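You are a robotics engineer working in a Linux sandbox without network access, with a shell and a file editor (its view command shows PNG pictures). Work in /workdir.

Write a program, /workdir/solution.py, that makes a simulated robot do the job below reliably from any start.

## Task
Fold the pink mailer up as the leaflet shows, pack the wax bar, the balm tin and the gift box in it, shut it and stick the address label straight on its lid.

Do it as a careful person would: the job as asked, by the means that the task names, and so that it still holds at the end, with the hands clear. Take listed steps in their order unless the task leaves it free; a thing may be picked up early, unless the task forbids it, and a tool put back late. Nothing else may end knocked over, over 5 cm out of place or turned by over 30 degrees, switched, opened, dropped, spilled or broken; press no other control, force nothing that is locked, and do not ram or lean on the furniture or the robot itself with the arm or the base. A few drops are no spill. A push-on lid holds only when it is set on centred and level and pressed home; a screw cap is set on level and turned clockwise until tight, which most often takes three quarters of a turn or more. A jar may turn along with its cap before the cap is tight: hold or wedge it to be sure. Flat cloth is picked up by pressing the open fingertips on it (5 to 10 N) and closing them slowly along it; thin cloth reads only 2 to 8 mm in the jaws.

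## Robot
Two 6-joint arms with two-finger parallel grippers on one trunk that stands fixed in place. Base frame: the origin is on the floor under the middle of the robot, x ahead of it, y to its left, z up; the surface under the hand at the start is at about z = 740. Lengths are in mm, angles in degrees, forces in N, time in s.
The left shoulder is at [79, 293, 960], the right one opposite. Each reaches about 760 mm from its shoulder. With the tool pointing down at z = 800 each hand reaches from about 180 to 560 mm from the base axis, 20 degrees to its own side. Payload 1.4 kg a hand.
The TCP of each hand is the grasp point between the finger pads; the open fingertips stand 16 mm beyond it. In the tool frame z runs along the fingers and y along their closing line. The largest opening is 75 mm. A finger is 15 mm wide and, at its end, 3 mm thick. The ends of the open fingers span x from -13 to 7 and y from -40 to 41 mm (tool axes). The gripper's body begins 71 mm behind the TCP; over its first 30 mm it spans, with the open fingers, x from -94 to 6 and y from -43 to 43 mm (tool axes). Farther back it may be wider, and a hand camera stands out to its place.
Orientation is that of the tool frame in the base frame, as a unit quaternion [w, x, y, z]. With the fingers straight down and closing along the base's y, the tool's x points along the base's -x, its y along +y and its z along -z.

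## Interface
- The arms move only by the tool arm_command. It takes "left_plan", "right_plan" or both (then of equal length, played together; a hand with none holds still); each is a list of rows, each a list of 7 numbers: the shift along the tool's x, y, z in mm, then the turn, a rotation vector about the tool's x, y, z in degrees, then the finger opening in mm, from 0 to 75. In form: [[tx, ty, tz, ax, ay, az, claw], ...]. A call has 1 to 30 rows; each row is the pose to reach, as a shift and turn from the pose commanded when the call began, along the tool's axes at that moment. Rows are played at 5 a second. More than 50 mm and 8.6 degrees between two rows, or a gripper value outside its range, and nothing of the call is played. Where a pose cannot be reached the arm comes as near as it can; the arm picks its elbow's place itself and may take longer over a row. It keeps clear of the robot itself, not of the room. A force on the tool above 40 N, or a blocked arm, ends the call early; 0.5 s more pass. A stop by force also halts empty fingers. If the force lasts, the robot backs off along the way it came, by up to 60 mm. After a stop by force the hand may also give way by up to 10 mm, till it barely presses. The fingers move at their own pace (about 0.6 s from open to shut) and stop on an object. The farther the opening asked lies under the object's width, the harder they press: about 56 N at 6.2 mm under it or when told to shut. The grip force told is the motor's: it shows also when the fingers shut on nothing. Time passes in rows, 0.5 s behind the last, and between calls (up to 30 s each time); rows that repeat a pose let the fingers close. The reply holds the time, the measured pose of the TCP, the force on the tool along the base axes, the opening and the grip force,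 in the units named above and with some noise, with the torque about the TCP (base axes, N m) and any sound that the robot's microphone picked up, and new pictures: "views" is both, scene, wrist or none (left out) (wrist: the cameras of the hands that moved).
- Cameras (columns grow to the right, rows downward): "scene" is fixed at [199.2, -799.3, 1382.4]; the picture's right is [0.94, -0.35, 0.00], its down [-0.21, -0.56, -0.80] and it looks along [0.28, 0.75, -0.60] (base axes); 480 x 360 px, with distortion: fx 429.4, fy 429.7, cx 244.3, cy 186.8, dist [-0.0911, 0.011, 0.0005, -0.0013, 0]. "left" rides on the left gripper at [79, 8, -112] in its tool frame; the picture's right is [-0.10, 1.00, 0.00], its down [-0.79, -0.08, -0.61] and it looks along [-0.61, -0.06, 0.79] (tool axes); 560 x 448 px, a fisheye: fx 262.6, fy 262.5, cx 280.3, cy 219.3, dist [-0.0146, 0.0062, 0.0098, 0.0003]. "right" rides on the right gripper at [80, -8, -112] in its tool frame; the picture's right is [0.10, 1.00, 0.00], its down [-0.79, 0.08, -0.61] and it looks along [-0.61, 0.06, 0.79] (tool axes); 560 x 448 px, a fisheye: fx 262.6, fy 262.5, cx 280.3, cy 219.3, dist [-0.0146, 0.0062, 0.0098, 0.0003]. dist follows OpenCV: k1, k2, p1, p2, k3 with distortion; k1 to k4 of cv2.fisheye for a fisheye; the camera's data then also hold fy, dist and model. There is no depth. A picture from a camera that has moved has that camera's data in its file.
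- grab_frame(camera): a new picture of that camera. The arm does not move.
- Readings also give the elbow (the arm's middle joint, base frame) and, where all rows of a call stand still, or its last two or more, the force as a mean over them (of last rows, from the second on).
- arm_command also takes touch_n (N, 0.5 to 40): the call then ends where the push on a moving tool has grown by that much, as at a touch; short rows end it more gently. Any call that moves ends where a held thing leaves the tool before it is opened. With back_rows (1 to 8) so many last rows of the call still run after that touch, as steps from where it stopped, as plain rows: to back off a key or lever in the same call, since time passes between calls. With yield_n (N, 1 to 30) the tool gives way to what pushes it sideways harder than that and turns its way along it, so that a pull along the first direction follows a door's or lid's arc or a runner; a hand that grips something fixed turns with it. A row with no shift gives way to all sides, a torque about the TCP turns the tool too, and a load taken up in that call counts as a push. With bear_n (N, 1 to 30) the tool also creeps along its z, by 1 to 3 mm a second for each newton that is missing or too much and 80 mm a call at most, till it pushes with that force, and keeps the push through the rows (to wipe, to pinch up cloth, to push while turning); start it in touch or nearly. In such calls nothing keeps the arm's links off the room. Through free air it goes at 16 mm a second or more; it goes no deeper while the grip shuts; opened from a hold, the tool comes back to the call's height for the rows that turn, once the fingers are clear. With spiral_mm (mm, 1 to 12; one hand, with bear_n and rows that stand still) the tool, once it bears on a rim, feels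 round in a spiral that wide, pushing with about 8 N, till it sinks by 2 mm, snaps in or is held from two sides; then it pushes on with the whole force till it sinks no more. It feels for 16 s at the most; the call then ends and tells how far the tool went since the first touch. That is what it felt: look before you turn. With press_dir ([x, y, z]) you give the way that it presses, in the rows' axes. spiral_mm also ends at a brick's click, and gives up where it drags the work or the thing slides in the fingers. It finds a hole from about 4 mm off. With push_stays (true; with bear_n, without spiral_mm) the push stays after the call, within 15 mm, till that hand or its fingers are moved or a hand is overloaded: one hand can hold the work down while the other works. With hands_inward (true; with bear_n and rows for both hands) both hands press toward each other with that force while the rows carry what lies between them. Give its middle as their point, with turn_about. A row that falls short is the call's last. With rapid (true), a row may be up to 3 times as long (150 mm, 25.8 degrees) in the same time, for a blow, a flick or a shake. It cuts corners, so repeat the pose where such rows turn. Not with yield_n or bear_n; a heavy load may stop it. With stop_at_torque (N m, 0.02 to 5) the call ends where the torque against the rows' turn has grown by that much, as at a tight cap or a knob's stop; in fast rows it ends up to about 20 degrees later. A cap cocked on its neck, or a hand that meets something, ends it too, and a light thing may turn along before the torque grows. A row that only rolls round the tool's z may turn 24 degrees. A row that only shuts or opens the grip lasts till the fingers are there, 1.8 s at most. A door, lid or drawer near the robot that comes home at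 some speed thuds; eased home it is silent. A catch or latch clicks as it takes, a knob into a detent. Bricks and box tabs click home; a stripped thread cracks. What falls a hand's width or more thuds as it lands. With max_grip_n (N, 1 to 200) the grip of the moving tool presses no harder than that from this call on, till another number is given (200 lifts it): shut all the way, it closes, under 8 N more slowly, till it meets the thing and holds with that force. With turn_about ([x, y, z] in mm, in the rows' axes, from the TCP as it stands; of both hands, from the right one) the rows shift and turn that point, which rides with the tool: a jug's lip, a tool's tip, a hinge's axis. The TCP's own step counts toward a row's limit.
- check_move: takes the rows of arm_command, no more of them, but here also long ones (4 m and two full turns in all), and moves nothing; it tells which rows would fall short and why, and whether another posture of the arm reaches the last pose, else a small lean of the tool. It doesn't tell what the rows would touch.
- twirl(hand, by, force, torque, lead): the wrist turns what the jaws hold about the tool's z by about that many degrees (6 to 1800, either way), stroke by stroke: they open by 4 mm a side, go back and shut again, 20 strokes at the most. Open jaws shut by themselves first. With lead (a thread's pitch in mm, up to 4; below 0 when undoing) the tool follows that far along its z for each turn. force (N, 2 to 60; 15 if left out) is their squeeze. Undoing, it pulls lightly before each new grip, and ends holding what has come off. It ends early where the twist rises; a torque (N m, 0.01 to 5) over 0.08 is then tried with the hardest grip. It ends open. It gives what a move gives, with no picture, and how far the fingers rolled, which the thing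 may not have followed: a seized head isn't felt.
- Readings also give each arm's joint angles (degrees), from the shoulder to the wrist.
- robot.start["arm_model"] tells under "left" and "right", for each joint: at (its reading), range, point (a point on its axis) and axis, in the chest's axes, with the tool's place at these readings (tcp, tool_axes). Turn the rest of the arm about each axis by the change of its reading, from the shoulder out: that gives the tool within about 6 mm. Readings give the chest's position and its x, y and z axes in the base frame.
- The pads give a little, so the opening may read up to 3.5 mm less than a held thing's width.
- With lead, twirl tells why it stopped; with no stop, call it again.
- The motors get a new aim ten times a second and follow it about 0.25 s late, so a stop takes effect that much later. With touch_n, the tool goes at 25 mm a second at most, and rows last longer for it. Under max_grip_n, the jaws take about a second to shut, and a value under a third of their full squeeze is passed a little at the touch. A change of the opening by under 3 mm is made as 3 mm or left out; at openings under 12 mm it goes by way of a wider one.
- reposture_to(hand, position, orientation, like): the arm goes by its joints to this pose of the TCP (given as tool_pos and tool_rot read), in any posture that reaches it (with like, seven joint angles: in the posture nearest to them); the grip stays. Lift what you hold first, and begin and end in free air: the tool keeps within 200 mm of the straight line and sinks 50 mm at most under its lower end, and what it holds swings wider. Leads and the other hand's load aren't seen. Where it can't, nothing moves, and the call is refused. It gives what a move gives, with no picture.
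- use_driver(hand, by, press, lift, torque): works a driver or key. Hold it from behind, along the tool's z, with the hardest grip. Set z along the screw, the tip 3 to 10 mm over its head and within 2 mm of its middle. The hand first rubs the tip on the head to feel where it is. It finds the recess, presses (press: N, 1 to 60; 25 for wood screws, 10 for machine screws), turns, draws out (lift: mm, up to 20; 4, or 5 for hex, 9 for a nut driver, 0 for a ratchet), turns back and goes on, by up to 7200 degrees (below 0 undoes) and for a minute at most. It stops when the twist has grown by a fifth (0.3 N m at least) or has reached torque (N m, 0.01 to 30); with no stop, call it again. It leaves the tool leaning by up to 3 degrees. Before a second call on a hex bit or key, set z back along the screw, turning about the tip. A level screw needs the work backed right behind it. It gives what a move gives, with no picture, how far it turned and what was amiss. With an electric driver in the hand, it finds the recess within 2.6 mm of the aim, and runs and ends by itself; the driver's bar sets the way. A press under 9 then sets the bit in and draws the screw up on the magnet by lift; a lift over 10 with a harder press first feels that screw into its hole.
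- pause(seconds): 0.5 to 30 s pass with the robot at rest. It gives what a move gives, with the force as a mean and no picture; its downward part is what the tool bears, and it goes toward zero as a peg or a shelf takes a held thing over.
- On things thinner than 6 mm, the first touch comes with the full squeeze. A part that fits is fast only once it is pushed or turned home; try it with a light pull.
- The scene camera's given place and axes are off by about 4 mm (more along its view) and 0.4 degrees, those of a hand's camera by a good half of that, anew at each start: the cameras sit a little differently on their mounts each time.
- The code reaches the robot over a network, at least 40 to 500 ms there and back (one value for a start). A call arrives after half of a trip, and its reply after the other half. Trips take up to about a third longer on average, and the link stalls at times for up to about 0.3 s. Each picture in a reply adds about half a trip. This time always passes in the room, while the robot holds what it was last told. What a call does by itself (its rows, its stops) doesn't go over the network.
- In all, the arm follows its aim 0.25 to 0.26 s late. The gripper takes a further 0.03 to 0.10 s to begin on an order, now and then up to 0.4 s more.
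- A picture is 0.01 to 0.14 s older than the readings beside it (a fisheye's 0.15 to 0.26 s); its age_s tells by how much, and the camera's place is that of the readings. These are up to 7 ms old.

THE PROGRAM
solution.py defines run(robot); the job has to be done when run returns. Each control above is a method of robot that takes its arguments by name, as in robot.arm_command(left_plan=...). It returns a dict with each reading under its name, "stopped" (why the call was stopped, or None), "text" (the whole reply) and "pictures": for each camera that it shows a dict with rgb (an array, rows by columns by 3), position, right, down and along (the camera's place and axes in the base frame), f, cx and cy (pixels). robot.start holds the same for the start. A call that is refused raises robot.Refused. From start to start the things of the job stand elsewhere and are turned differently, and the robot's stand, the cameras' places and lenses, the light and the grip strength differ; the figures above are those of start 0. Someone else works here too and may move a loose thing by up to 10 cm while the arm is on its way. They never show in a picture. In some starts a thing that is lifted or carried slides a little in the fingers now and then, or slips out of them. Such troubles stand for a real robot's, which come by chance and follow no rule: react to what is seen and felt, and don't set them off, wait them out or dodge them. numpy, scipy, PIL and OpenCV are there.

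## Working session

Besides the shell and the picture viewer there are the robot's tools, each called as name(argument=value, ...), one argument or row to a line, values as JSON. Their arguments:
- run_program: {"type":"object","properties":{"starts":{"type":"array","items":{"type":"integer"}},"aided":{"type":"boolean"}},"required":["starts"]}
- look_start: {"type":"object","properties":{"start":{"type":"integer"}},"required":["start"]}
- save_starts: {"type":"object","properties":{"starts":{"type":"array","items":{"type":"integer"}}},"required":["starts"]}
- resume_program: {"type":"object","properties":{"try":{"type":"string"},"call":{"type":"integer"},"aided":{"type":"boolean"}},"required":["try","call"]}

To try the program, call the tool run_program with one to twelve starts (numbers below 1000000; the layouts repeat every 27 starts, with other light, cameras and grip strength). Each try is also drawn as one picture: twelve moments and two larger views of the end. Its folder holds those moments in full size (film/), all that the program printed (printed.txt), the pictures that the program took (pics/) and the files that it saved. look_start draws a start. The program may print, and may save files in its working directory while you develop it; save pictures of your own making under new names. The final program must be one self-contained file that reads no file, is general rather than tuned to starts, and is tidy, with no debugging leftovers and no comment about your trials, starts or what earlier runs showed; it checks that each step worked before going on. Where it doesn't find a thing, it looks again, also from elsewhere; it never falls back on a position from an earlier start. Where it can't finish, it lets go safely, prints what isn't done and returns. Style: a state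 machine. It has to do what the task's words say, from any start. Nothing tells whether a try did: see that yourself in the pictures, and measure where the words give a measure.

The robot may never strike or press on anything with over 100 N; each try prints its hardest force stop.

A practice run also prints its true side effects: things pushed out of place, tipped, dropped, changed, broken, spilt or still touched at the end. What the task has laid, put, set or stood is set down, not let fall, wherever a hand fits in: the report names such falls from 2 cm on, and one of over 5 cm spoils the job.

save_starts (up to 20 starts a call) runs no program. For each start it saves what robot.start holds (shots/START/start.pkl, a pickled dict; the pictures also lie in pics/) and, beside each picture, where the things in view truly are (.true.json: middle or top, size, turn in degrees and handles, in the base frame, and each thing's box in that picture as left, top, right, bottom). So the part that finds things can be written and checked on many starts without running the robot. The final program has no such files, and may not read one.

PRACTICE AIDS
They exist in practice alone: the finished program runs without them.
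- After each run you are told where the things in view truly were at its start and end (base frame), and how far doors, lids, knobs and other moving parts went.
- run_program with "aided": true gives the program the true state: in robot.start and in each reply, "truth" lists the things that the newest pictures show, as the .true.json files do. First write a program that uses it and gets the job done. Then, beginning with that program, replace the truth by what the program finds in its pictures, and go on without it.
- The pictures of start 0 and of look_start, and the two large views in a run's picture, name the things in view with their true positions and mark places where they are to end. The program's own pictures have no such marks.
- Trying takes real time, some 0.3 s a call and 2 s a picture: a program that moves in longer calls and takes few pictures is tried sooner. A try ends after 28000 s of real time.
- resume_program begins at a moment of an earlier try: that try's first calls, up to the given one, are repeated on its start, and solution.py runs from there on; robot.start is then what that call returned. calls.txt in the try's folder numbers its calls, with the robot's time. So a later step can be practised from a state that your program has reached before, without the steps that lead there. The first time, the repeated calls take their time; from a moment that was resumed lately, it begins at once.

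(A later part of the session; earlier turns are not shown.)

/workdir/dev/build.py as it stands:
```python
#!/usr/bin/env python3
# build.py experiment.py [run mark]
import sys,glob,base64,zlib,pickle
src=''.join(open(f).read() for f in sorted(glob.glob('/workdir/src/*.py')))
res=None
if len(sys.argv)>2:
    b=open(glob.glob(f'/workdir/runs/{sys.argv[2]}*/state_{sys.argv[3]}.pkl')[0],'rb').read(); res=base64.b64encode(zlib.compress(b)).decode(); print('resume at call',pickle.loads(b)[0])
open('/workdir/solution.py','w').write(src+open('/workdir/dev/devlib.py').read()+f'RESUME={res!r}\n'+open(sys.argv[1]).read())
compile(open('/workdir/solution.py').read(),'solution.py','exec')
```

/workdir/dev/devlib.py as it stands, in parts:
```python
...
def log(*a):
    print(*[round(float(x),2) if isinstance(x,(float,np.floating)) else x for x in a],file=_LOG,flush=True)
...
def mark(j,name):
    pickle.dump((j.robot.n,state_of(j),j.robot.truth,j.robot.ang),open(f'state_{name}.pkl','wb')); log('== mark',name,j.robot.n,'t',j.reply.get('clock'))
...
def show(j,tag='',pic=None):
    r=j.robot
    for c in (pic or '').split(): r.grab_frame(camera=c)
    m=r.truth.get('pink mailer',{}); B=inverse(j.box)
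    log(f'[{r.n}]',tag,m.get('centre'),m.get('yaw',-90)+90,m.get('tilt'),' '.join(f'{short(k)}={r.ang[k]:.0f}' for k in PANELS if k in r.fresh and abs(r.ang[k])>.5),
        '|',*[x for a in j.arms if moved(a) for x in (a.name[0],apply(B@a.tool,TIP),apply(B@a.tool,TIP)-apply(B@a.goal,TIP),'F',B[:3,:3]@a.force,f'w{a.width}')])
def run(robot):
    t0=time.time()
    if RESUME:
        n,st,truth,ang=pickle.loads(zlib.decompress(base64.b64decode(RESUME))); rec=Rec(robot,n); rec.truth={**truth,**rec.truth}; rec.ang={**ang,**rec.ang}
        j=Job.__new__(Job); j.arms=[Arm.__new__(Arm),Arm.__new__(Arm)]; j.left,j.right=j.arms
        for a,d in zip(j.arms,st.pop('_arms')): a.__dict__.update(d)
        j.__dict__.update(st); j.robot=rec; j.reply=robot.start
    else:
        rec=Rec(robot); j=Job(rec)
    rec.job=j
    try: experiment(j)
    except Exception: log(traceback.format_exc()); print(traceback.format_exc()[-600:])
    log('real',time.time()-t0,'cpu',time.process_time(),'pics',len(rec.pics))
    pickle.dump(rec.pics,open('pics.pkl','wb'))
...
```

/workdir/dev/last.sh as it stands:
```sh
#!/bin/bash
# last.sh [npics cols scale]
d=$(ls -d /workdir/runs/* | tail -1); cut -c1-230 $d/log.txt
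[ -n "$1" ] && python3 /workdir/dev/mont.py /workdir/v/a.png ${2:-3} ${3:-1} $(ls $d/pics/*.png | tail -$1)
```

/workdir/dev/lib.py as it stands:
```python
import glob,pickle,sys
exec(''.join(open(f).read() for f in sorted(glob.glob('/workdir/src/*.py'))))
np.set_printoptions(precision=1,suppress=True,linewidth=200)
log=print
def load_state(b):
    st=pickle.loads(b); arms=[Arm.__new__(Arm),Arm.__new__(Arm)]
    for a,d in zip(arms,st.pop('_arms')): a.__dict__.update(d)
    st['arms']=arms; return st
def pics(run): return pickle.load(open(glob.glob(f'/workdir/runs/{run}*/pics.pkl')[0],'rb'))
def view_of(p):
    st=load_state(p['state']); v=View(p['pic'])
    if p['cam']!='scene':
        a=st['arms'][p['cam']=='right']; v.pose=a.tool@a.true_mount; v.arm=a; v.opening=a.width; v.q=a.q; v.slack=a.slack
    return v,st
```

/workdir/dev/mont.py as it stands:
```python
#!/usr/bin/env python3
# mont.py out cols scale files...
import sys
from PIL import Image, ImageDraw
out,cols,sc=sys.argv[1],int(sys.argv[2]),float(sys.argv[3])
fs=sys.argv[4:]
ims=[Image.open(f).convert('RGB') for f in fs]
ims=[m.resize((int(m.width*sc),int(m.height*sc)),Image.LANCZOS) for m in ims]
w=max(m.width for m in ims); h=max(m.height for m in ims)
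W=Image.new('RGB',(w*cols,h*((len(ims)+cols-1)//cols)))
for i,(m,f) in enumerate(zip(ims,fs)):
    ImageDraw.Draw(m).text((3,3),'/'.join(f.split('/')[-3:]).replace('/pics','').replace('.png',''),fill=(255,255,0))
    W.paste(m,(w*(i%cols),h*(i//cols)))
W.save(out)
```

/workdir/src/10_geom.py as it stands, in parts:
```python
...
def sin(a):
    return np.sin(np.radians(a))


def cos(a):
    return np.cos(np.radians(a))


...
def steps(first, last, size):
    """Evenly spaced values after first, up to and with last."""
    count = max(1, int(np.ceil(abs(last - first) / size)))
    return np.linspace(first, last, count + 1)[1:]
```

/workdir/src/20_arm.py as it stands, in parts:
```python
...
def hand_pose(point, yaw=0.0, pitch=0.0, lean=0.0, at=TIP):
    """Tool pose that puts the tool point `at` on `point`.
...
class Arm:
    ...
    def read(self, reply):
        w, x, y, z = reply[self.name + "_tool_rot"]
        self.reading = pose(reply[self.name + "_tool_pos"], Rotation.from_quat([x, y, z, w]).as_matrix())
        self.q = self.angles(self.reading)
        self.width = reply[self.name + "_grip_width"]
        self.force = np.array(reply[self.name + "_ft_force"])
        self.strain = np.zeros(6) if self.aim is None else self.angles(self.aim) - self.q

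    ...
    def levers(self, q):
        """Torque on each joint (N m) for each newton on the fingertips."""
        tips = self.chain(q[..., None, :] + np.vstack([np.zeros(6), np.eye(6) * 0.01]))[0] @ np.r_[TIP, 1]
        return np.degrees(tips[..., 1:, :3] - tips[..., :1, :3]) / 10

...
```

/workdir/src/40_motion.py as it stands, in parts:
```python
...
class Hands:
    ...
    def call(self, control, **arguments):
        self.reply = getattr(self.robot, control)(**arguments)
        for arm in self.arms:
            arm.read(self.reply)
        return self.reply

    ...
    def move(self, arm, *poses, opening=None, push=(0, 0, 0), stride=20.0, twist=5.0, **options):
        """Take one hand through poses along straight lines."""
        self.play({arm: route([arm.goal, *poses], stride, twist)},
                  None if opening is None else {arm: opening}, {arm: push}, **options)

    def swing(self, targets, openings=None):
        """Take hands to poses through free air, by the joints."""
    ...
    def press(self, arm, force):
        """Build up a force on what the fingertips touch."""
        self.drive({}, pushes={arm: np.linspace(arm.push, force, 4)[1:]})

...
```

```bash
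cd /workdir && dev/last.sh 7 4 0.8
```

```text
== mark hold 42 t 92.2
shut-35 43.03
[47] pushed [380.0, -39.0, 741.0] -10.0 0  | l [ -2.  226.5   0.3] [-0.  -0.9  2.1] F [-0.5  5.1  1.3] w0.0 r [ -1.9 -41.8   1.2] [-1.9 -1.8  1.2] F [ 0.8 -1.1 12.6] w0.0
[48] 2 [380.0, -39.0, 741.0] -10.0 0  | l [ -4.2 210.4   8. ] [ -2.2 -17.    6.8] F [ 1.6 -0.7 -0.8] w0.0
[49] 6 [380.0, -39.0, 741.0] -10.0 0  | l [ -7.6 208.   11.6] [ -5.6 -19.4   6.4] F [-0.5  0.4 -1.7] w0.0
[50] 12 [380.0, -39.0, 741.0] -10.0 0  | l [ -4.9 208.3  19. ] [ -2.9 -19.1   7.8] F [ 0.3 -0.  -0.3] w0.0
[51] off [380.0, -39.0, 741.0] -10.0 0  | l [ -1.1 250.2  25.6] [0.9 0.8 1.4] F [ 0.3 -0.5 -0.7] w0.0
shut-58 26.43
[56] pushed [380.0, -39.0, 741.0] -10.0 0  | l [ -1.9 216.8  16.1] [  0.1 -10.4  17.6] F [0.3 2.2 5.6] w0.0
[57] 2 [380.0, -39.0, 741.0] -10.0 0  | l [ -2.9 214.6  17.6] [ -0.9 -12.5  16.2] F [2.3 2.  0.6] w0.0
[58] 6 [380.0, -39.0, 741.0] -10.0 0  | l [ -4.7 213.4  17.3] [ -2.7 -13.8  11.8] F [ 1.9  1.6 -1. ] w0.0
[59] 12 [380.0, -39.0, 741.0] -10.0 0  | l [ -5.  213.2  20.4] [ -3.  -14.    8.9] F [ 1.4  1.8 -1.2] w0.0
[60] off [380.0, -39.0, 741.0] -10.0 0  | l [ -1.4 248.   23. ] [ 0.6 -1.2 -1.5] F [-1.6 -0.8 -0.5] w0.0
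open-10 46.91
[65] pushed [380.0, -39.0, 741.0] -10.0 0  | l [ -4.5 188.6   5.7] [-2.5 -2.3  1.1] F [-4.4  4.3  2.2] w75.0
[66] 2 [380.0, -39.0, 741.0] -10.0 0  | l [ -4.9 188.6   7.3] [-2.9 -2.3 -0.2] F [-0.2  3.5 -1.8] w75.0
[67] 6 [380.0, -39.0, 741.0] -10.0 0 LO=2 | l [ -5.  188.6  11.7] [-3.  -2.3  0.2] F [-0.5  3.5 -1.7] w75.0
[68] 12 [380.0, -39.0, 741.0] -10.0 0 LO=3 LT=2 LI=2 | l [ -4.8 187.9  18.4] [-2.8 -3.   0.9] F [-0.6  3.1 -1.3] w75.0
[69] off [380.0, -39.0, 741.0] -10.0 0 LT=1 LI=1 | l [ -0.5 213.1  31.2] [1.5 0.2 0.6] F [ 0.5 -0.4 -1.6] w74.8
open-30 45.45
[74] pushed [380.0, -39.0, 741.0] -10.0 0 LT=1 LI=1 | l [ -2.7 192.5  19.8] [-0.7 -2.5  2.9] F [1.  6.  1.7] w75.0
[75] 2 [380.0, -39.0, 741.0] -10.0 0 LO=1 LT=1 LI=1 | l [ -2.9 192.5  22.1] [-0.8 -2.5  2.2] F [-0.4  4.6 -1.5] w75.0
[76] 6 [380.0, -39.0, 741.0] -10.0 0 LO=2 LT=1 LI=1 | l [ -2.8 192.4  25.4] [-0.8 -2.6  1.6] F [-0.2  4.8 -0.8] w75.0
[77] 12 [380.0, -39.0, 741.0] -10.0 0 LO=4 LT=3 LI=2 | l [ -3.  191.9  32.1] [-1.  -3.1  2.3] F [-1.3  4.1 -0.8] w75.0
[78] off [380.0, -39.0, 741.0] -10.0 0 LT=1 LI=1 | l [ -1.2 217.6  42.5] [ 0.8  0.6 -0.4] F [ 0.3 -0.4 -0.5] w74.8
open-55 31.38
[83] pushed [380.0, -39.0, 741.0] -10.0 0 LT=1 LI=1 | l [ -1.6 204.2  32.7] [ 0.4 -1.5  3.5] F [1.3 5.  3.7] w74.8
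[84] 2 [380.0, -39.0, 741.0] -10.0 0 LT=1 LI=1 | l [ -1.7 203.9  33.1] [ 0.3 -1.7  1. ] F [ 1.1  5.7 -0.6] w75.0
[85] 6 [380.0, -39.0, 741.0] -10.0 0 LO=2 LT=1 LI=1 | l [ -1.9 203.9  38.9] [ 0.1 -1.8  2.7] F [ 1.7  5.2 -1.3] w74.8
[86] 12 [380.0, -39.0, 741.0] -10.0 0 LO=3 LT=2 LI=2 | l [ -2.4 203.3  44. ] [-0.4 -2.4  1.8] F [ 2.   4.1 -0.6] w74.8
[87] off [380.0, -39.0, 741.0] -10.0 0 LT=1 LI=1 | l [ -2.6 227.9  54.2] [-0.6  0.2 -0.9] F [-1.7 -1.8  1.5] w74.8
corner 40.3
[92] pushed [380.0, -39.0, 741.0] -10.0 0  | l [ -4.1 226.9   1.7] [ 1.9 -4.6  8.6] F [0.9 5.7 4.9] w0.0
[93] 2 [380.0, -39.0, 741.0] -10.0 0  | l [ -4.4 226.    1.9] [ 1.5 -5.5  5.8] F [ 1.1  3.9 -0.7] w0.0
[94] 6 [380.0, -39.0, 741.0] -10.0 0  | l [ -4.6 226.    2.1] [ 1.4 -5.5  1.9] F [ 1.6  2.4 -1.1] w0.0
[95] 12 [380.0, -39.0, 741.0] -10.0 0  | l [-10.8 213.5  13. ] [ -4.8 -18.    6.8] F [-0.   0.1 -2.1] w0.0
[96] off [380.0, -39.0, 741.0] -10.0 0  | l [ -5.2 252.   19.9] [ 0.8 -1.4  0.8] F [-0.6 -1.1 -0.9] w0.0
flat 18.89
[101] pushed [380.0, -39.0, 741.0] -10.0 0  | l [  3.1 225.6   1.8] [ 3.1 -5.9  7.7] F [0.  5.4 4.5] w0.0
[102] 2 [380.0, -39.0, 741.0] -10.0 0  | l [  3.  225.4   2.3] [ 3.  -6.2  5.2] F [1.  4.2 0.4] w0.0
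[103] 6 [380.0, -39.0, 741.0] -10.0 0  | l [  0.4 215.8   7.2] [  0.4 -15.7   6.2] F [ 1.5  0.7 -0.8] w0.0
[104] 12 [380.0, -39.0, 741.0] -10.0 0  | l [ -3.7 212.5  12.9] [ -3.7 -19.1   5.9] F [-0.7 -0.1 -1.7] w0.0
[105] off [380.0, -39.0, 741.0] -10.0 0  | l [ -0.4 253.4  20.4] [-0.4 -0.2  0.3] F [ 0.4 -0.9 -1.5] w0.0
real 200.89 cpu 1.03 pics 7
```

View /workdir/v/a.png

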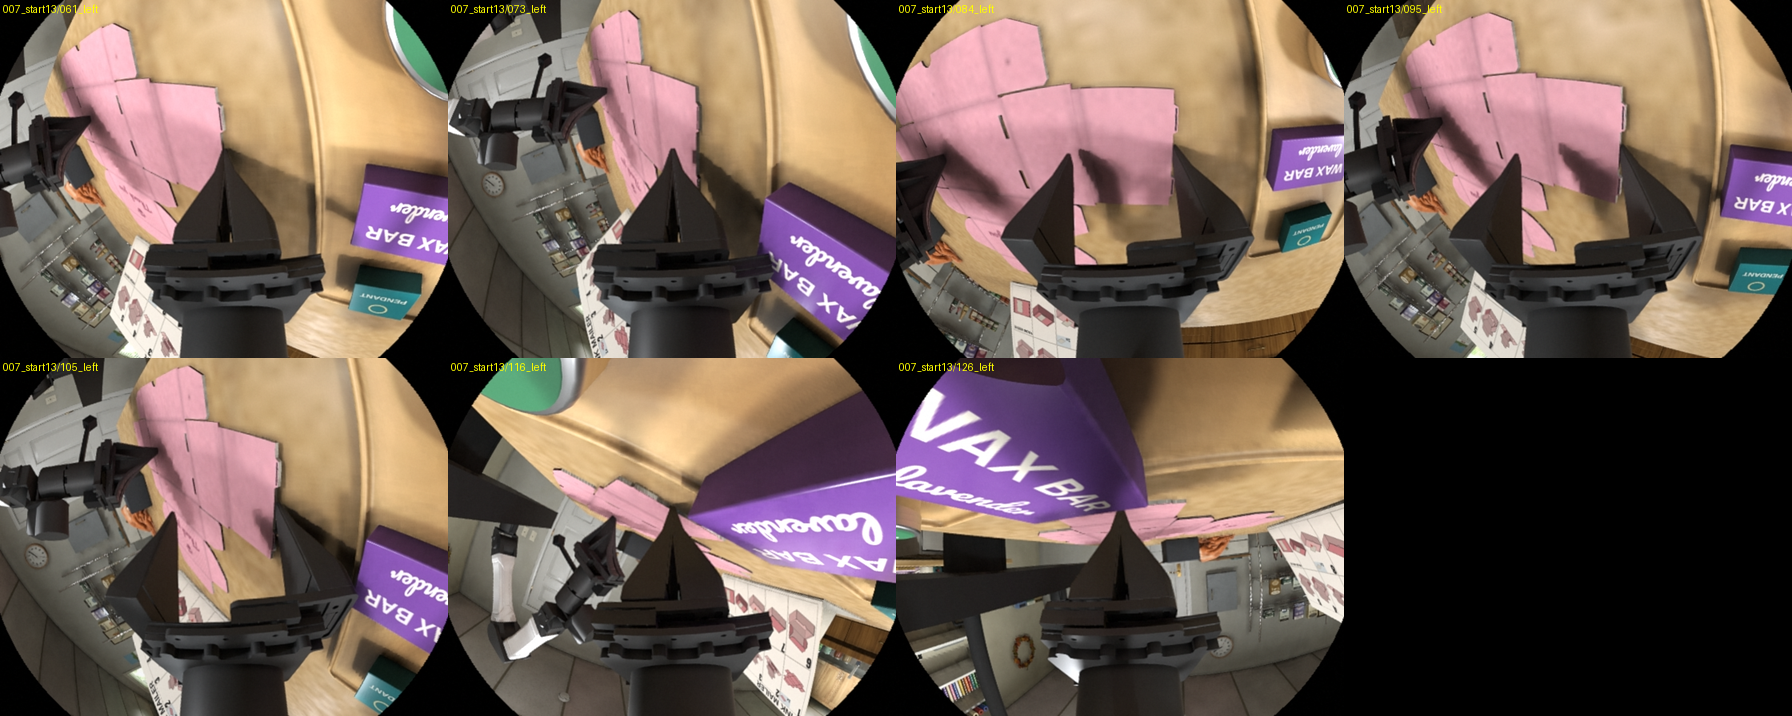

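```bash
cd /workdir && cat > exp/e5.py <<'E'
Job=Base
def experiment(j):
    L,R=j.arms
    B=j.box; H=lambda *a,**k:B@hand_pose(*a,**k); V=lambda *v:B[:3,:3]@v
    j.swing({L:H((30,80,30),-45,10,-20)},{R:75,L:0}); j.move(L,H((30,80,0),-45,10,-20)); j.press(L,-8*Z); mark(j,'hold')
    P=lambda a,r,lean=-30,z=0:H((-56.5-r*cos(a),-50,r*sin(a)+z),90,0,lean,at=(1,37.5,15))
    j.swing({R:P(0,75,z=25)}); j.move(R,P(0,75,z=-1),stride=10); j.move(R,P(0,66,z=-1),push=V(1,0,0),stride=4); j.press(R,V(4,0,-.5)); show(j,'pushed','right')
    for a in (8,16,25,35,45): j.move(R,P(a,65),push=V(3*cos(a),0,-3*sin(a)),stride=4); show(j,a)
    show(j,'','right')
    last=45
    for top in (60,90,110,130,150):
        j.move(R,*[P(a,50) for a in steps(last,top,10)],stride=8); show(j,f'to {top}','right'); log(R.strain)
        last=max(top-70,15); j.move(R,*[P(a,50) for a in steps(top,last,10)],stride=8); show(j,f'back {last}')
    for i in range(3): j.call('pause',seconds=10); show(j,'wait')
    show(j,'','scene left')
E
python3 dev/build.py exp/e5.py 006 cal
```

```text
resume at call 39
```

resume_program(
  try="006_start13",
  call=39,
  aided=true,
)

```text
start 13: the program ran to its end; ended at 187 s after 34 calls; force stops 0; side effects: order box is still touched; picture: runs/008_start13/film.png
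truly, at the start (base frame, mm): pink mailer middle [380.0, -39.0, 741.0], turned -100.0 degrees; wax bar middle [434.0, 320.0, 753.0], turned -90.0 degrees; pink mailer inside top [384.0, -39.0, 743.0], turned -100.0 degrees; balm tin middle [346.0, 315.0, 753.0], turned -79.0 degrees; gift box middle [522.0, 325.0, 753.0], turned -83.0 degrees; address label middle [439.0, -390.0, 815.0], turned -100.0 degrees; pink mailer left inner wall middle [415.0, 155.0, 741.0], turned to 0.0 degrees (shut 90.0, open 0.0); pink mailer left wall top middle [409.0, 121.0, 741.0], turned to 0.0 degrees (shut 90.0, open 0.0); pink mailer left front ear middle [315.0, 90.0, 741.0], turned to -0.0 degrees (shut 90.0, open 0.0); order tray middle [434.0, 320.0, 744.0], turned -87.0 degrees; pink mailer left outer wall middle [403.0, 85.0, 741.0], turned to -0.0 degrees (shut 90.0, open 0.0); label feeder middle [476.0, -396.0, 777.0], turned -100.0 degrees; pink mailer left back ear middle [487.0, 59.0, 741.0], turned to 0.0 degrees (shut 90.0, open 0.0); pink mailer right inner wall middle [345.0, -233.0, 741.0], turned to 0.0 degrees (shut 90.0, open 0.0); pink mailer front wall middle [293.0, -23.0, 741.0], turned to 0.0 degrees (shut 90.0, open 0.0); pink mailer right wall top middle [351.0, -198.0, 741.0], turned to 0.0 degrees (shut 90.0, open 0.0)
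truly, at the end (base frame, mm): pink mailer middle [382.0, -40.0, 741.0], turned -99.0 degrees; pink mailer inside top [386.0, -41.0, 743.0], turned -99.0 degrees; gift box middle [522.0, 325.0, 753.0], turned -83.0 degrees; address label middle [439.0, -390.0, 815.0], turned -100.0 degrees; pink mailer left outer wall middle [402.0, 84.0, 741.0], turned to 0.0 degrees (shut 90.0, open 0.0); pink mailer left back ear middle [487.0, 60.0, 742.0], turned to 0.0 degrees (shut 90.0, open 0.0); pink mailer left wall top middle [407.0, 120.0, 742.0], turned to -0.0 degrees (shut 90.0, open 0.0); pink mailer front wall middle [295.0, -26.0, 742.0], turned to 0.0 degrees (shut 90.0, open 0.0); pink mailer back wall middle [471.0, -54.0, 741.0], turned to 0.0 degrees (shut 90.0, open 0.0); pink mailer right front ear middle [278.0, -140.0, 742.0], turned to -0.0 degrees (shut 90.0, open 0.0); pink mailer left inner wall middle [413.0, 155.0, 742.0], turned to 0.0 degrees (shut 90.0, open 0.0); pink mailer left front ear middle [314.0, 87.0, 742.0], turned to 0.0 degrees (shut 90.0, open 0.0); pink mailer right outer wall middle [363.0, -165.0, 742.0], turned to -0.0 degrees (shut 90.0, open 0.0); pink mailer right wall top middle [358.0, -200.0, 742.0], turned to -0.0 degrees (shut 90.0, open 0.0); pink mailer left lid wing middle [573.0, 37.0, 742.0], turned to 0.0 degrees (shut 90.0, open 0.0); pink mailer right back ear middle [451.0, -167.0, 742.0], turned to -0.0 degrees (shut 90.0, open 0.0)
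truly, parts that move: pink mailer left inner wall turns from 90 (shut) to 0 (open) degrees: 0 at the start, 0 to 0 on the way, 0 at the end; pink mailer left wall top turns from 90 (shut) to 0 (open) degrees: 0 at the start, 0 to 0 on the way, -0 at the end; pink mailer left front ear turns from 90 (shut) to 0 (open) degrees: -0 at the start, -0 to -0 on the way, 0 at the end; pink mailer left outer wall turns from 90 (shut) to 0 (open) degrees: -0 at the start, -0 to -0 on the way, 0 at the end; pink mailer left back ear turns from 90 (shut) to 0 (open) degrees: 0 at the start, 0 to 0 on the way, 0 at the end; pink mailer right inner wall turns from 90 (shut) to 0 (open) degrees: 0 at the start, 0 to 0 on the way, 0 at the end; pink mailer front wall turns from 90 (shut) to 0 (open) degrees: 0 at the start, 0 to 0 on the way, 0 at the end; pink mailer right wall top turns from 90 (shut) to 0 (open) degrees: 0 at the start, 0 to 0 on the way, -0 at the end
```

```bash
cd /workdir && dev/last.sh 9 3 0.8
```

```text
== mark hold 42 t 92.0
[47] pushed [382.0, -40.0, 741.0] -9.0 0  | l [25.1 80.7 -0.1] [-4.9  0.7 -0.1] F [-2.  -0.7 11. ] w0.0 r [-83.3 -51.6  19.7] [6.2 0.3 2.8] F [-2.4 -0.8  1.2] w75.0
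[48] 8 [383.0, -40.0, 741.0] -9.0 0  | r [-81.8 -50.2  28.9] [6.1 1.8 2. ] F [-0.3  0.4 -1.7] w75.0
[49] 16 [383.0, -40.0, 741.0] -9.0 0  | r [-79.9 -51.5  36.5] [6.1 0.5 0.7] F [ 0.1  0.3 -1.7] w75.0
[50] 25 [383.0, -40.0, 741.0] -9.0 0  | r [-76.2 -52.1  46.6] [ 6.3 -0.1  1.3] F [-0.1  0.7 -0.9] w75.0
[51] 35 [383.0, -40.0, 741.0] -9.0 0  | r [-72.6 -52.2  53.8] [ 4.2 -0.2 -1.3] F [-0.   0.8 -1.5] w75.0
[52] 45 [383.0, -40.0, 741.0] -9.0 0  | r [-66.4 -53.2  61.1] [ 3.1 -1.2 -2.7] F [ 0.  -0.6 -0.7] w75.0
[53]  [383.0, -40.0, 741.0] -9.0 0  |
[55] to 60 [383.0, -40.0, 741.0] -9.0 0  | r [-48.1 -52.5  61.2] [ 0.4 -0.5  0. ] F [ 0.  -0.6 -0.2] w75.0
[-0.3 -1.3 -0.7  0.6 -1.  -0.5]
[56] back 15 [383.0, -40.0, 741.0] -9.0 0  | r [-71.6 -51.1  31.3] [0.2 0.9 0.5] F [ 0.2 -0.7  1. ] w75.0
[58] to 90 [383.0, -40.0, 741.0] -9.0 0  | r [-23.8 -52.4  67.5] [-0.2 -0.4 -0.4] F [-1.5 -1.9 -0.2] w75.0
[-0.4  1.  -0.9 -0.6 -0.8 -0.3]
[59] back 20 [382.0, -40.0, 741.0] -9.0 0  | r [-70.8 -51.1  35.1] [-0.3  0.9  0.1] F [-0.4 -0.9  0.9] w75.0
[61] to 110 [382.0, -40.0, 741.0] -9.0 0  | r [ -6.6 -52.1  64.8] [-0.2 -0.1 -0.1] F [-0.5 -1.8  1.2] w75.0
[-0.4  1.1 -1.  -0.4 -0.8 -0.5]
[62] back 40 [382.0, -40.0, 741.0] -9.0 0  | r [-61.4 -50.5  50.2] [0.5 1.5 0.2] F [-0.4 -0.8  1.5] w75.0
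[64] to 130 [382.0, -40.0, 741.0] -9.0 0  | r [  8.  -52.3  55.7] [-0.6 -0.3 -0.4] F [-0.9 -2.1  0.7] w75.0
[-0.4  1.1 -1.1 -0.3 -0.9 -0.6]
[65] back 60 [382.0, -40.0, 741.0] -9.0 0  | r [-48.7 -51.2  61.3] [-0.2  0.8  0.1] F [0.5 1.5 1. ] w75.0
[67] to 150 [382.0, -40.0, 741.0] -9.0 0  | r [ 18.7 -53.   43.1] [-1.1 -1.   0.2] F [-1.2 -1.1  0.2] w75.0
[-0.4  1.2 -0.9 -0.8 -0.9 -0.7]
[68] back 80 [382.0, -40.0, 741.0] -9.0 0  | r [-31.6 -51.4  66.5] [ 0.6  0.6 -0.6] F [ 0.6  1.7 -0.9] w75.0
[69] wait [382.0, -40.0, 741.0] -9.0 0  |
[70] wait [382.0, -40.0, 741.0] -9.0 0  |
[71] wait [382.0, -40.0, 741.0] -9.0 0  |
[73]  [382.0, -40.0, 741.0] -9.0 0  |
real 166.13 cpu 0.93 pics 9
```

View /workdir/v/a.png

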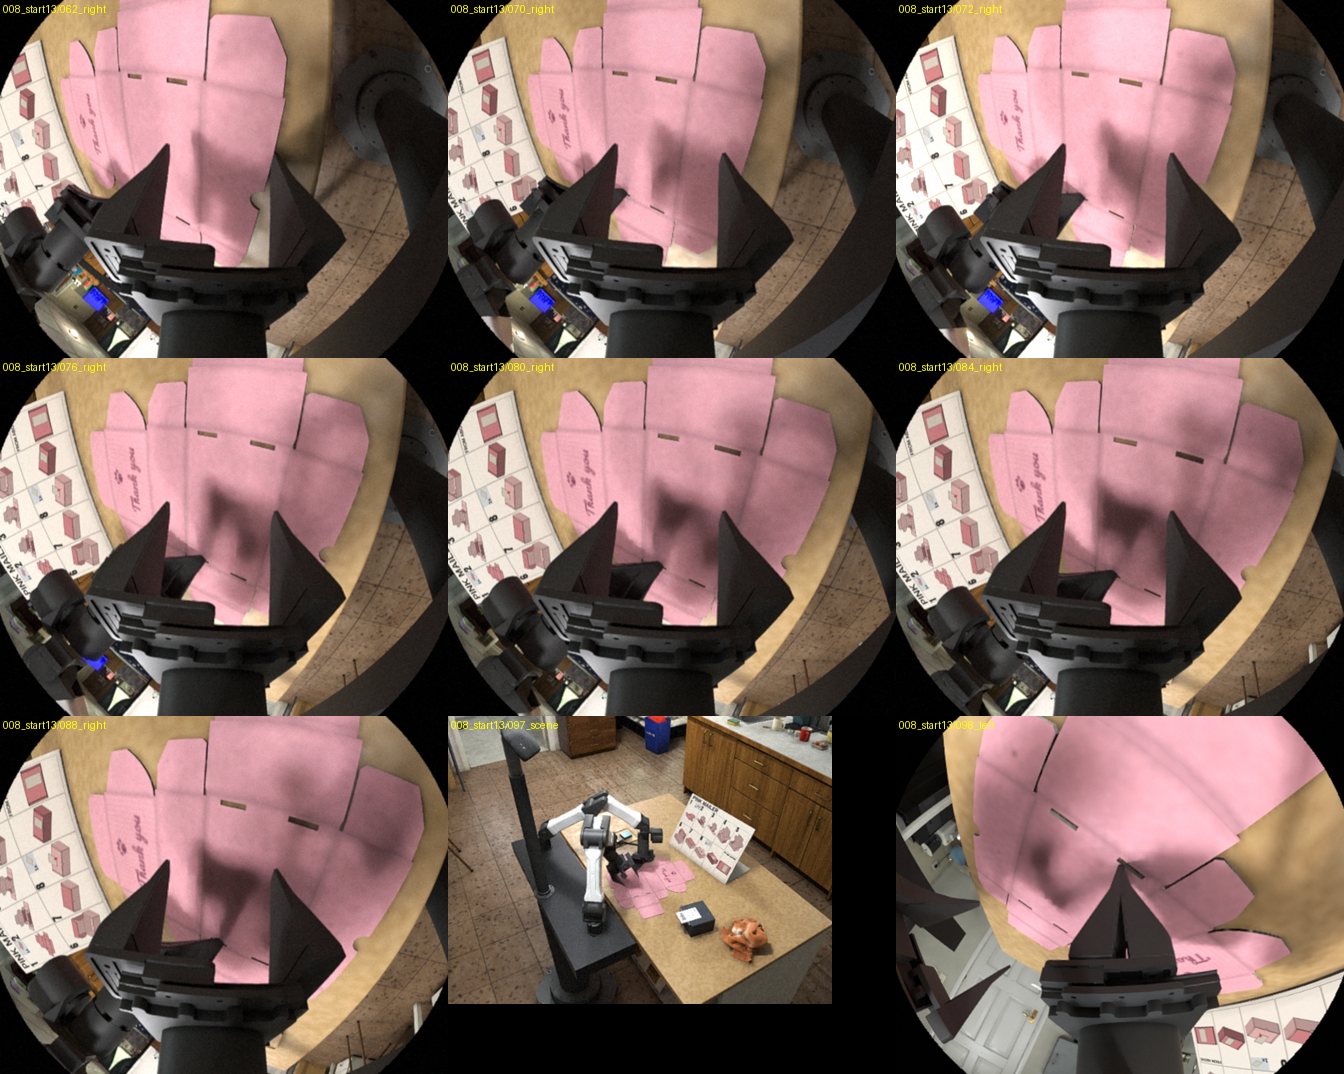

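```bash
cd /workdir && cat > dev/t10.py <<'E'
exec(open('/workdir/dev/lib.py').read())
P=pics('008'); v,st=view_of(P[0]); a=st['arms'][1]; J=a.levers(a.wanted); print(a.wanted,a.strain,a.sense); print(J*1000); print(J.T@np.diag(1/np.degrees(a.STIFFNESS))@J*1000)
E
python3 dev/t10.py
sed -i 's/j.swing({L:H((30,80,30),-45,10,-20)},{R:75,L:0}); j.move(L,H((30,80,0),-45,10,-20))/j.swing({L:H((5,75,30),-90,25)},{R:75,L:70}); j.move(L,H((5,75,0),-90,25))/; s/V(4,0,-.5)/V(5,0,-.5)/; s/V(3\*cos(a),0,-3\*sin(a))/V(5*cos(a),0,-5*sin(a))/' exp/e5.py; python3 dev/build.py exp/e5.py 006 cal
```

```text
[ 65.1  30.5 124.2  16.6 118.9 -22.3] [-0.5  1.  -0.7 -1.6  2.9 -0.8] [-1.   0.9 -1.  -1.   1.  -1. ]
[[-231.7  221.8    0. ]
 [ -83.1 -179.1 -283.4]
 [-178.8 -385.4 -149.5]
 [ -96.3 -207.6    9.4]
 [ 130.3  -77.6  102.6]
 [ -40.7    2.9  -23.5]]
[[3.9 1.4 2. ]
 [1.4 7.8 0.4]
 [2.  0.4 2.4]]
resume at call 39
```

resume_program(
  try="006_start13",
  call=39,
  aided=true,
)

```text
start 13: the program ran to its end; ended at 132 s after 22 calls; force stops 0; side effects: order box is still touched; picture: runs/009_start13/film.png
truly, at the start (base frame, mm): pink mailer middle [380.0, -39.0, 741.0], turned -100.0 degrees; wax bar middle [434.0, 320.0, 753.0], turned -90.0 degrees; pink mailer inside top [384.0, -39.0, 743.0], turned -100.0 degrees; balm tin middle [346.0, 315.0, 753.0], turned -79.0 degrees; gift box middle [522.0, 325.0, 753.0], turned -83.0 degrees; address label middle [439.0, -390.0, 815.0], turned -100.0 degrees; pink mailer left inner wall middle [415.0, 155.0, 741.0], turned to 0.0 degrees (shut 90.0, open 0.0); pink mailer left wall top middle [409.0, 121.0, 741.0], turned to 0.0 degrees (shut 90.0, open 0.0); pink mailer left front ear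 middle [315.0, 90.0, 741.0], turned to -0.0 degrees (shut 90.0, open 0.0); order tray middle [434.0, 320.0, 744.0], turned -87.0 degrees; pink mailer left outer wall middle [403.0, 85.0, 741.0], turned to -0.0 degrees (shut 90.0, open 0.0); label feeder middle [476.0, -396.0, 777.0], turned -100.0 degrees; pink mailer left back ear middle [487.0, 59.0, 741.0], turned to 0.0 degrees (shut 90.0, open 0.0); pink mailer right inner wall middle [345.0, -233.0, 741.0], turned to 0.0 degrees (shut 90.0, open 0.0); pink mailer front wall middle [293.0, -23.0, 741.0], turned to 0.0 degrees (shut 90.0, open 0.0); pink mailer right wall top middle [351.0, -198.0, 741.0], turned to 0.0 degrees (shut 90.0, open 0.0)
truly, at the end (base frame, mm): pink mailer middle [381.0, -39.0, 741.0], turned -100.0 degrees; wax bar middle [434.0, 320.0, 753.0], turned -90.0 degrees; pink mailer inside top [385.0, -40.0, 743.0], turned -100.0 degrees; balm tin middle [346.0, 315.0, 753.0], turned -79.0 degrees; gift box middle [522.0, 325.0, 753.0], turned -83.0 degrees; address label middle [439.0, -390.0, 815.0], turned -100.0 degrees; pink mailer left outer wall middle [404.0, 85.0, 742.0], turned to 0.0 degrees (shut 90.0, open 0.0); pink mailer left wall top middle [410.0, 120.0, 742.0], turned to -0.0 degrees (shut 90.0, open 0.0); pink mailer left back ear middle [488.0, 58.0, 742.0], turned to 0.0 degrees (shut 90.0, open 0.0); pink mailer left front ear middle [316.0, 90.0, 742.0], turned to 0.0 degrees (shut 90.0, open 0.0); pink mailer front wall middle [294.0, -23.0, 742.0], turned to 0.0 degrees (shut 90.0, open 0.0); pink mailer left inner wall middle [417.0, 155.0, 742.0], turned to -0.0 degrees (shut 90.0, open 0.0); pink mailer right front ear middle [275.0, -137.0, 742.0], turned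 to 0.0 degrees (shut 90.0, open 0.0); pink mailer right outer wall middle [359.0, -163.0, 742.0], turned to 0.0 degrees (shut 90.0, open 0.0); pink mailer back wall middle [469.0, -55.0, 741.0], turned to 0.0 degrees (shut 90.0, open 0.0); pink mailer right wall top middle [352.0, -199.0, 742.0], turned to 0.0 degrees (shut 90.0, open 0.0)
truly, parts that move: pink mailer left inner wall turns from 90 (shut) to 0 (open) degrees: 0 at the start, 0 to 0 on the way, -0 at the end; pink mailer left wall top turns from 90 (shut) to 0 (open) degrees: 0 at the start, 0 to 0 on the way, -0 at the end; pink mailer left front ear turns from 90 (shut) to 0 (open) degrees: -0 at the start, -0 to -0 on the way, 0 at the end; pink mailer left outer wall turns from 90 (shut) to 0 (open) degrees: -0 at the start, -0 to -0 on the way, 0 at the end; pink mailer left back ear turns from 90 (shut) to 0 (open) degrees: 0 at the start, 0 to 0 on the way, 0 at the end; pink mailer right inner wall turns from 90 (shut) to 0 (open) degrees: 0 at the start, 0 to 0 on the way, 0 at the end; pink mailer front wall turns from 90 (shut) to 0 (open) degrees: 0 at the start, 0 to 0 on the way, 0 at the end; pink mailer right wall top turns from 90 (shut) to 0 (open) degrees: 0 at the start, 0 to 0 on the way, 0 at the end
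play({arm: route([arm.goal, *poses], stride, twist)},
    ~~~~~~~~~^^^^^^^^^^^^^^^^^^^^^^^^^^^^^^^^^^^^^^^^^^^^^^^^^
              None if opening is None else {arm: opening}, {arm: push}, **options)
              ^^^^^^^^^^^^^^^^^^^^^^^^^^^^^^^^^^^^^^^^^^^^^^^^^^^^^^^^^^^^^^^^^^^^
  File "solution.py", line 674, in play
    self.drive(plans, openings, pushes, **options)
    ~~~~~~~~~~^^^^^^^^^^^^^^^^^^^^^^^^^^^^^^^^^^^^
  File "solution.py", line 669, in drive
    raise Trouble(f"the arm was stopped: {reply['stopped'] or 'out of reach'}")
<run_path>.Trouble: the arm was stopped: out of reach
```

```bash
cd /workdir && dev/last.sh 9 3 0.7
```

```text
== mark hold 42 t 92.2
[47] pushed [381.0, -39.0, 741.0] -10.0 0  | l [ 1.9 74.4  0.5] [-3.1 -0.6  0.5] F [-1.4 -0.8 10.9] w69.9 r [-84.3 -52.5  20.6] [ 5.2 -0.5  3.7] F [-3.6 -2.1  1.3] w75.0
[48] 8 [381.0, -39.0, 741.0] -10.0 0  | r [-77.2 -48.6  30.2] [10.7  3.4  3.3] F [-0.4 -0.6 -0.6] w75.0
[49] 16 [381.0, -39.0, 741.0] -10.0 0  | r [-74.8 -50.6  37.9] [11.2  1.4  2.1] F [ 0.1  0.6 -0.7] w75.0
[50] 25 [381.0, -39.0, 741.0] -10.0 0  | r [-72.2 -50.7  46.3] [10.2  1.3  0.9] F [-0.3  0.1 -0.8] w75.0
[51] 35 [381.0, -39.0, 741.0] -10.0 0  | r [-68.3 -52.2  53.9] [ 8.4 -0.2 -1.3] F [-0.8 -0.5 -1. ] w75.0
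[52] 45 [381.0, -39.0, 741.0] -10.0 0  | r [-63.8 -53.1  60.1] [ 5.7 -1.1 -3.7] F [-0.6 -0.1 -0.8] w75.0
[53]  [381.0, -39.0, 741.0] -10.0 0  |
[55] to 60 [381.0, -39.0, 741.0] -10.0 0  | r [-48.5 -53.6  60.1] [-0.  -1.6 -1.1] F [-0.8  0.1 -1.3] w75.0
[-0.2 -1.4 -0.7  0.4 -0.6 -0.5]
[56] back 15 [381.0, -39.0, 741.0] -10.0 0  | r [-64.8 -52.5  41.1] [ 7.  -0.5 10.3] F [-2.  -2.7  5.9] w75.0
[58] to 90 [381.0, -39.0, 741.0] -10.0 0  | r [-28.5 -55.7  67.2] [-5.  -3.7 -0.6] F [-3.9 -3.7  3.7] w74.8
[-0.9  1.2 -1.1 -1.7 -1.  -1. ]
[59] back 20 [381.0, -39.0, 741.0] -10.0 0  | r [-66.  -51.   41.6] [4.5 1.  6.6] F [-0.8 -0.7  2.4] w75.0
  ! 60 right hand out of reach, approached as far as the arm can: row 17 (row 17: the arm would meet the other arm; short by 4.0 mm and 0.0 degrees)
Traceback (most recent call last):
  File "solution.py", line 815, in run
    try: experiment(j)
         ~~~~~~~~~~^^^
  File "solution.py", line 836, in experiment
    j.move(R,*[P(a,50) for a in steps(last,top,10)],stride=8); show(j,f'to {top}','right'); log(R.strain)
    ~~~~~~^^^^^^^^^^^^^^^^^^^^^^^^^^^^^^^^^^^^^^^^^^^^^^^^^^^
  File "solution.py", line 678, in move
    self.play({arm: route([arm.goal, *poses], stride, twist)},
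    ~~~~~~~~~^^^^^^^^^^^^^^^^^^^^^^^^^^^^^^^^^^^^^^^^^^^^^^^^^
  File "solution.py", line 674, in play
    self.drive(plans, openings, pushes, **options)
    ~~~~~~~~~~^^^^^^^^^^^^^^^^^^^^^^^^^^^^^^^^^^^^
  File "solution.py", line 669, in drive
    raise Trouble(f"the arm was stopped: {reply['stopped'] or 'out of reach'}")
<run_path>.Trouble: the arm was stopped: out of reach

real 73.02 cpu 0.68 pics 4
```

View /workdir/v/a.png

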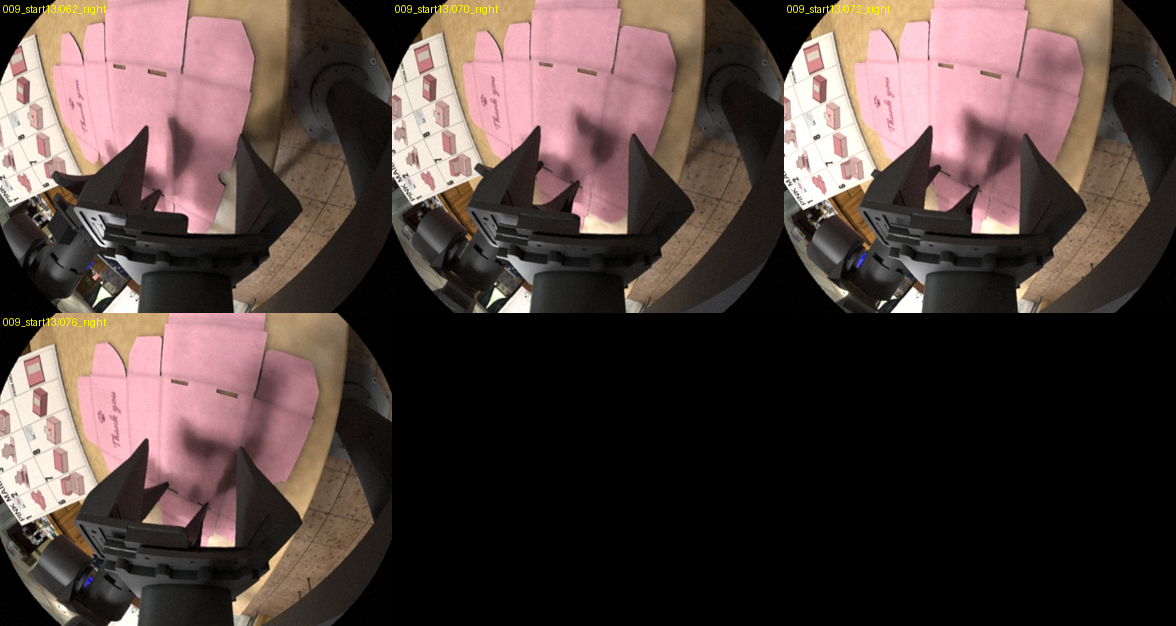

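```bash
cd /workdir && cat > exp/e5.py <<'E'
Job=Base
def experiment(j):
    L,R=j.arms
    B=j.box; H=lambda *a,**k:B@hand_pose(*a,**k); V=lambda *v:B[:3,:3]@v
    j.swing({L:H((5,75,30),-90,25)},{R:75,L:70}); j.move(L,H((5,75,0),-90,25)); j.press(L,-12*Z); mark(j,'hold')
    P=lambda a,r,lean=-45,z=0:H((-56.5-r*cos(a),-70,r*sin(a)+z),90,0,lean,at=(1,37.5,15))
    j.swing({R:P(0,75,z=25)}); j.move(R,P(0,75,z=-1),stride=10); j.move(R,P(0,65,z=-1),push=V(1,0,0),stride=4); j.press(R,V(9,0,-.5)); show(j,'pushed','right')
    for a in (1,3,5,8,12,16,25): j.move(R,P(a,63),push=V(9*cos(a),0,-9*sin(a)),stride=4); show(j,a)
    j.move(R,P(60,120))
    P=lambda a,r,lean=-30,z=0:H((0,-93.3-r*cos(a),r*sin(a)+z),0,0,-lean,at=(1,-37.5,15))
    j.swing({R:P(0,145,z=25)}); j.move(R,P(0,145,z=-1),stride=10); j.move(R,P(0,134,z=-1),push=V(0,1,0),stride=4); j.press(R,V(0,4,-.5)); show(j,'pushed','right')
    for a in (4,8,12,16,20,25,30,40): j.move(R,P(a,133),push=V(0,4*cos(a),-4*sin(a)),stride=4); show(j,a)
    show(j,'','right')
    j.move(R,P(40,170)); show(j,'off','right')
E
python3 dev/build.py exp/e5.py 006 cal
```

```text
resume at call 39
```

resume_program(
  try="006_start13",
  call=39,
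  aided=true,
)

```text
start 13: the program ran to its end; ended at 100 s after 5 calls; force stops 0; side effects: order box is still touched; picture: runs/010_start13/film.png
truly, at the start (base frame, mm): pink mailer middle [380.0, -39.0, 741.0], turned -100.0 degrees; wax bar middle [434.0, 320.0, 753.0], turned -90.0 degrees; pink mailer inside top [384.0, -39.0, 743.0], turned -100.0 degrees; balm tin middle [346.0, 315.0, 753.0], turned -79.0 degrees; gift box middle [522.0, 325.0, 753.0], turned -83.0 degrees; address label middle [439.0, -390.0, 815.0], turned -100.0 degrees; pink mailer left inner wall middle [415.0, 155.0, 741.0], turned to 0.0 degrees (shut 90.0, open 0.0); pink mailer left wall top middle [409.0, 121.0, 741.0], turned to 0.0 degrees (shut 90.0, open 0.0); pink mailer left front ear middle [315.0, 90.0, 741.0], turned to -0.0 degrees (shut 90.0, open 0.0); order tray middle [434.0, 320.0, 744.0], turned -87.0 degrees; pink mailer left outer wall middle [403.0, 85.0, 741.0], turned to -0.0 degrees (shut 90.0, open 0.0); label feeder middle [476.0, -396.0, 777.0], turned -100.0 degrees; pink mailer left back ear middle [487.0, 59.0, 741.0], turned to 0.0 degrees (shut 90.0, open 0.0); pink mailer right inner wall middle [345.0, -233.0, 741.0], turned to 0.0 degrees (shut 90.0, open 0.0); pink mailer front wall middle [293.0, -23.0, 741.0], turned to 0.0 degrees (shut 90.0, open 0.0); pink mailer right wall top middle [351.0, -198.0, 741.0], turned to 0.0 degrees (shut 90.0, open 0.0)
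truly, at the end (base frame, mm): pink mailer middle [381.0, -39.0, 741.0], turned -101.0 degrees; wax bar middle [434.0, 320.0, 753.0], turned -90.0 degrees; pink mailer inside top [385.0, -40.0, 743.0], turned -101.0 degrees; balm tin middle [346.0, 315.0, 753.0], turned -79.0 degrees; gift box middle [522.0, 325.0, 753.0], turned -83.0 degrees; address label middle [439.0, -390.0, 815.0], turned -100.0 degrees; pink mailer left outer wall middle [404.0, 84.0, 741.0], turned to 0.0 degrees (shut 90.0, open 0.0); pink mailer right front ear middle [274.0, -136.0, 742.0], turned to 0.0 degrees (shut 90.0, open 0.0); pink mailer left wall top middle [411.0, 120.0, 742.0], turned to -0.0 degrees (shut 90.0, open 0.0); pink mailer left back ear middle [488.0, 58.0, 742.0], turned to 0.0 degrees (shut 90.0, open 0.0); pink mailer left front ear middle [316.0, 90.0, 742.0], turned to 0.0 degrees (shut 90.0, open 0.0); pink mailer front wall middle [294.0, -23.0, 742.0], turned to 0.0 degrees (shut 90.0, open 0.0); pink mailer left inner wall middle [417.0, 154.0, 741.0], turned to -0.0 degrees (shut 90.0, open 0.0); pink mailer back wall middle [469.0, -56.0, 741.0], turned to -0.0 degrees (shut 90.0, open 0.0); pink mailer right outer wall middle [358.0, -163.0, 742.0], turned to -0.0 degrees (shut 90.0, open 0.0); pink mailer right wall top middle [351.0, -199.0, 742.0], turned to -0.0 degrees (shut 90.0, open 0.0)
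truly, parts that move: pink mailer left inner wall turns from 90 (shut) to 0 (open) degrees: 0 at the start, 0 to 0 on the way, -0 at the end; pink mailer left wall top turns from 90 (shut) to 0 (open) degrees: 0 at the start, 0 to 0 on the way, -0 at the end; pink mailer left front ear turns from 90 (shut) to 0 (open) degrees: -0 at the start, -0 to -0 on the way, 0 at the end; pink mailer left outer wall turns from 90 (shut) to 0 (open) degrees: -0 at the start, -0 to -0 on the way, 0 at the end; pink mailer left back ear turns from 90 (shut) to 0 (open) degrees: 0 at the start, 0 to 0 on the way, 0 at the end; pink mailer right inner wall turns from 90 (shut) to 0 (open) degrees: 0 at the start, 0 to 0 on the way, 0 at the end; pink mailer front wall turns from 90 (shut) to 0 (open) degrees: 0 at the start, 0 to 0 on the way, 0 at the end; pink mailer right wall top turns from 90 (shut) to 0 (open) degrees: 0 at the start, 0 to 0 on the way, -0 at the end
~~~~~~^^^
  File "solution.py", line 831, in experiment
    j.swing({R:P(0,75,z=25)}); j.move(R,P(0,75,z=-1),stride=10); j.move(R,P(0,65,z=-1),push=V(1,0,0),stride=4); j.press(R,V(9,0,-.5)); show(j,'pushed','right')
    ~~~~~~~^^^^^^^^^^^^^^^^^^
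  File "solution.py", line 689, in swing
    self.drive(plans, openings, {arm: (0, 0, 0) for arm in targets})
    ~~~~~~~~~~^^^^^^^^^^^^^^^^^^^^^^^^^^^^^^^^^^^^^^^^^^^^^^^^^^^^^^
  File "solution.py", line 669, in drive
    raise Trouble(f"the arm was stopped: {reply['stopped'] or 'out of reach'}")
<run_path>.Trouble: the arm was stopped: out of reach
```

```bash
cd /workdir && dev/last.sh 4 4 0.7
```

```text
== mark hold 42 t 92.2
  ! 43 right hand out of reach, approached as far as the arm can: row 28 (row 28: the arm would meet the robot's body; short by 4.0 mm and 1.0 degrees)
Traceback (most recent call last):
  File "solution.py", line 815, in run
    try: experiment(j)
         ~~~~~~~~~~^^^
  File "solution.py", line 831, in experiment
    j.swing({R:P(0,75,z=25)}); j.move(R,P(0,75,z=-1),stride=10); j.move(R,P(0,65,z=-1),push=V(1,0,0),stride=4); j.press(R,V(9,0,-.5)); show(j,'pushed','right')
    ~~~~~~~^^^^^^^^^^^^^^^^^^
  File "solution.py", line 689, in swing
    self.drive(plans, openings, {arm: (0, 0, 0) for arm in targets})
    ~~~~~~~~~~^^^^^^^^^^^^^^^^^^^^^^^^^^^^^^^^^^^^^^^^^^^^^^^^^^^^^^
  File "solution.py", line 669, in drive
    raise Trouble(f"the arm was stopped: {reply['stopped'] or 'out of reach'}")
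<run_path>.Trouble: the arm was stopped: out of reach

real 22.61 cpu 0.54 pics 0ls: cannot access '/workdir/runs/010_start13/pics/*.png': No such file or directory
Traceback (most recent call last):
  File "/workdir/dev/mont.py", line 9, in <module>
    w=max(m.width for m in ims); h=max(m.height for m in ims)
ValueError: max() iterable argument is empty
```

View /workdir/v/a.png

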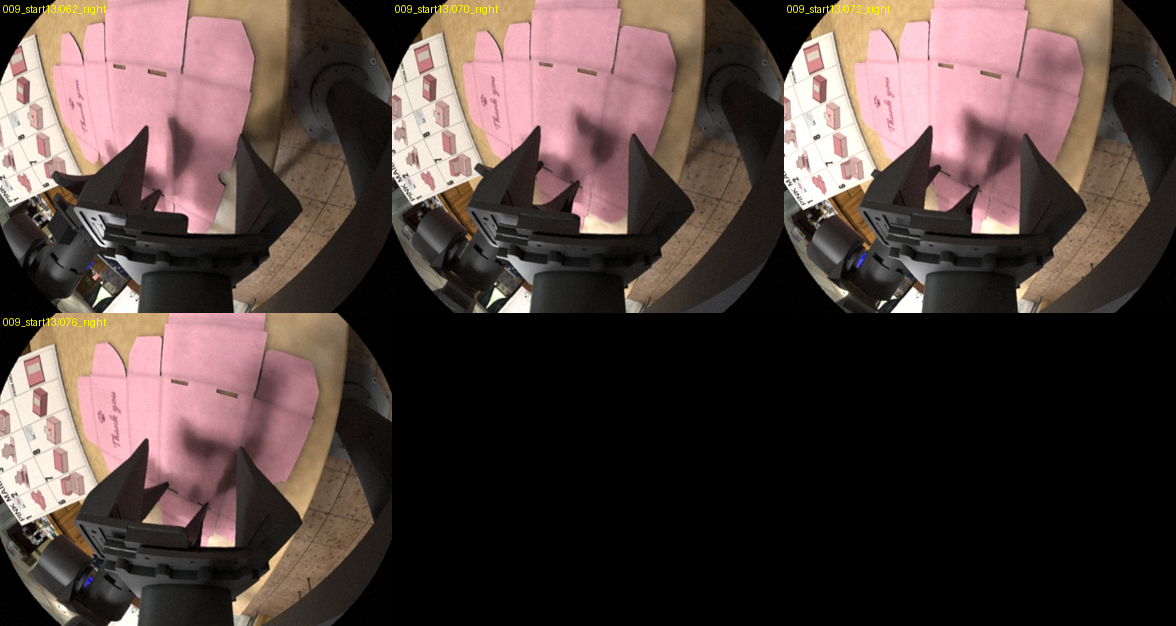

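```bash
cd /workdir && sed -i 's/lean=-45/lean=-20/' exp/e5.py; sed -i 's/; print(traceback.format_exc()\[-600:\])/; print("CRASH")/; s/log(traceback.format_exc())/log("".join(l for l in traceback.format_exc().splitlines(True) if "~~" not in l and "^^" not in l))/' dev/devlib.py; python3 dev/build.py exp/e5.py 006 cal
```

```text
resume at call 39
```

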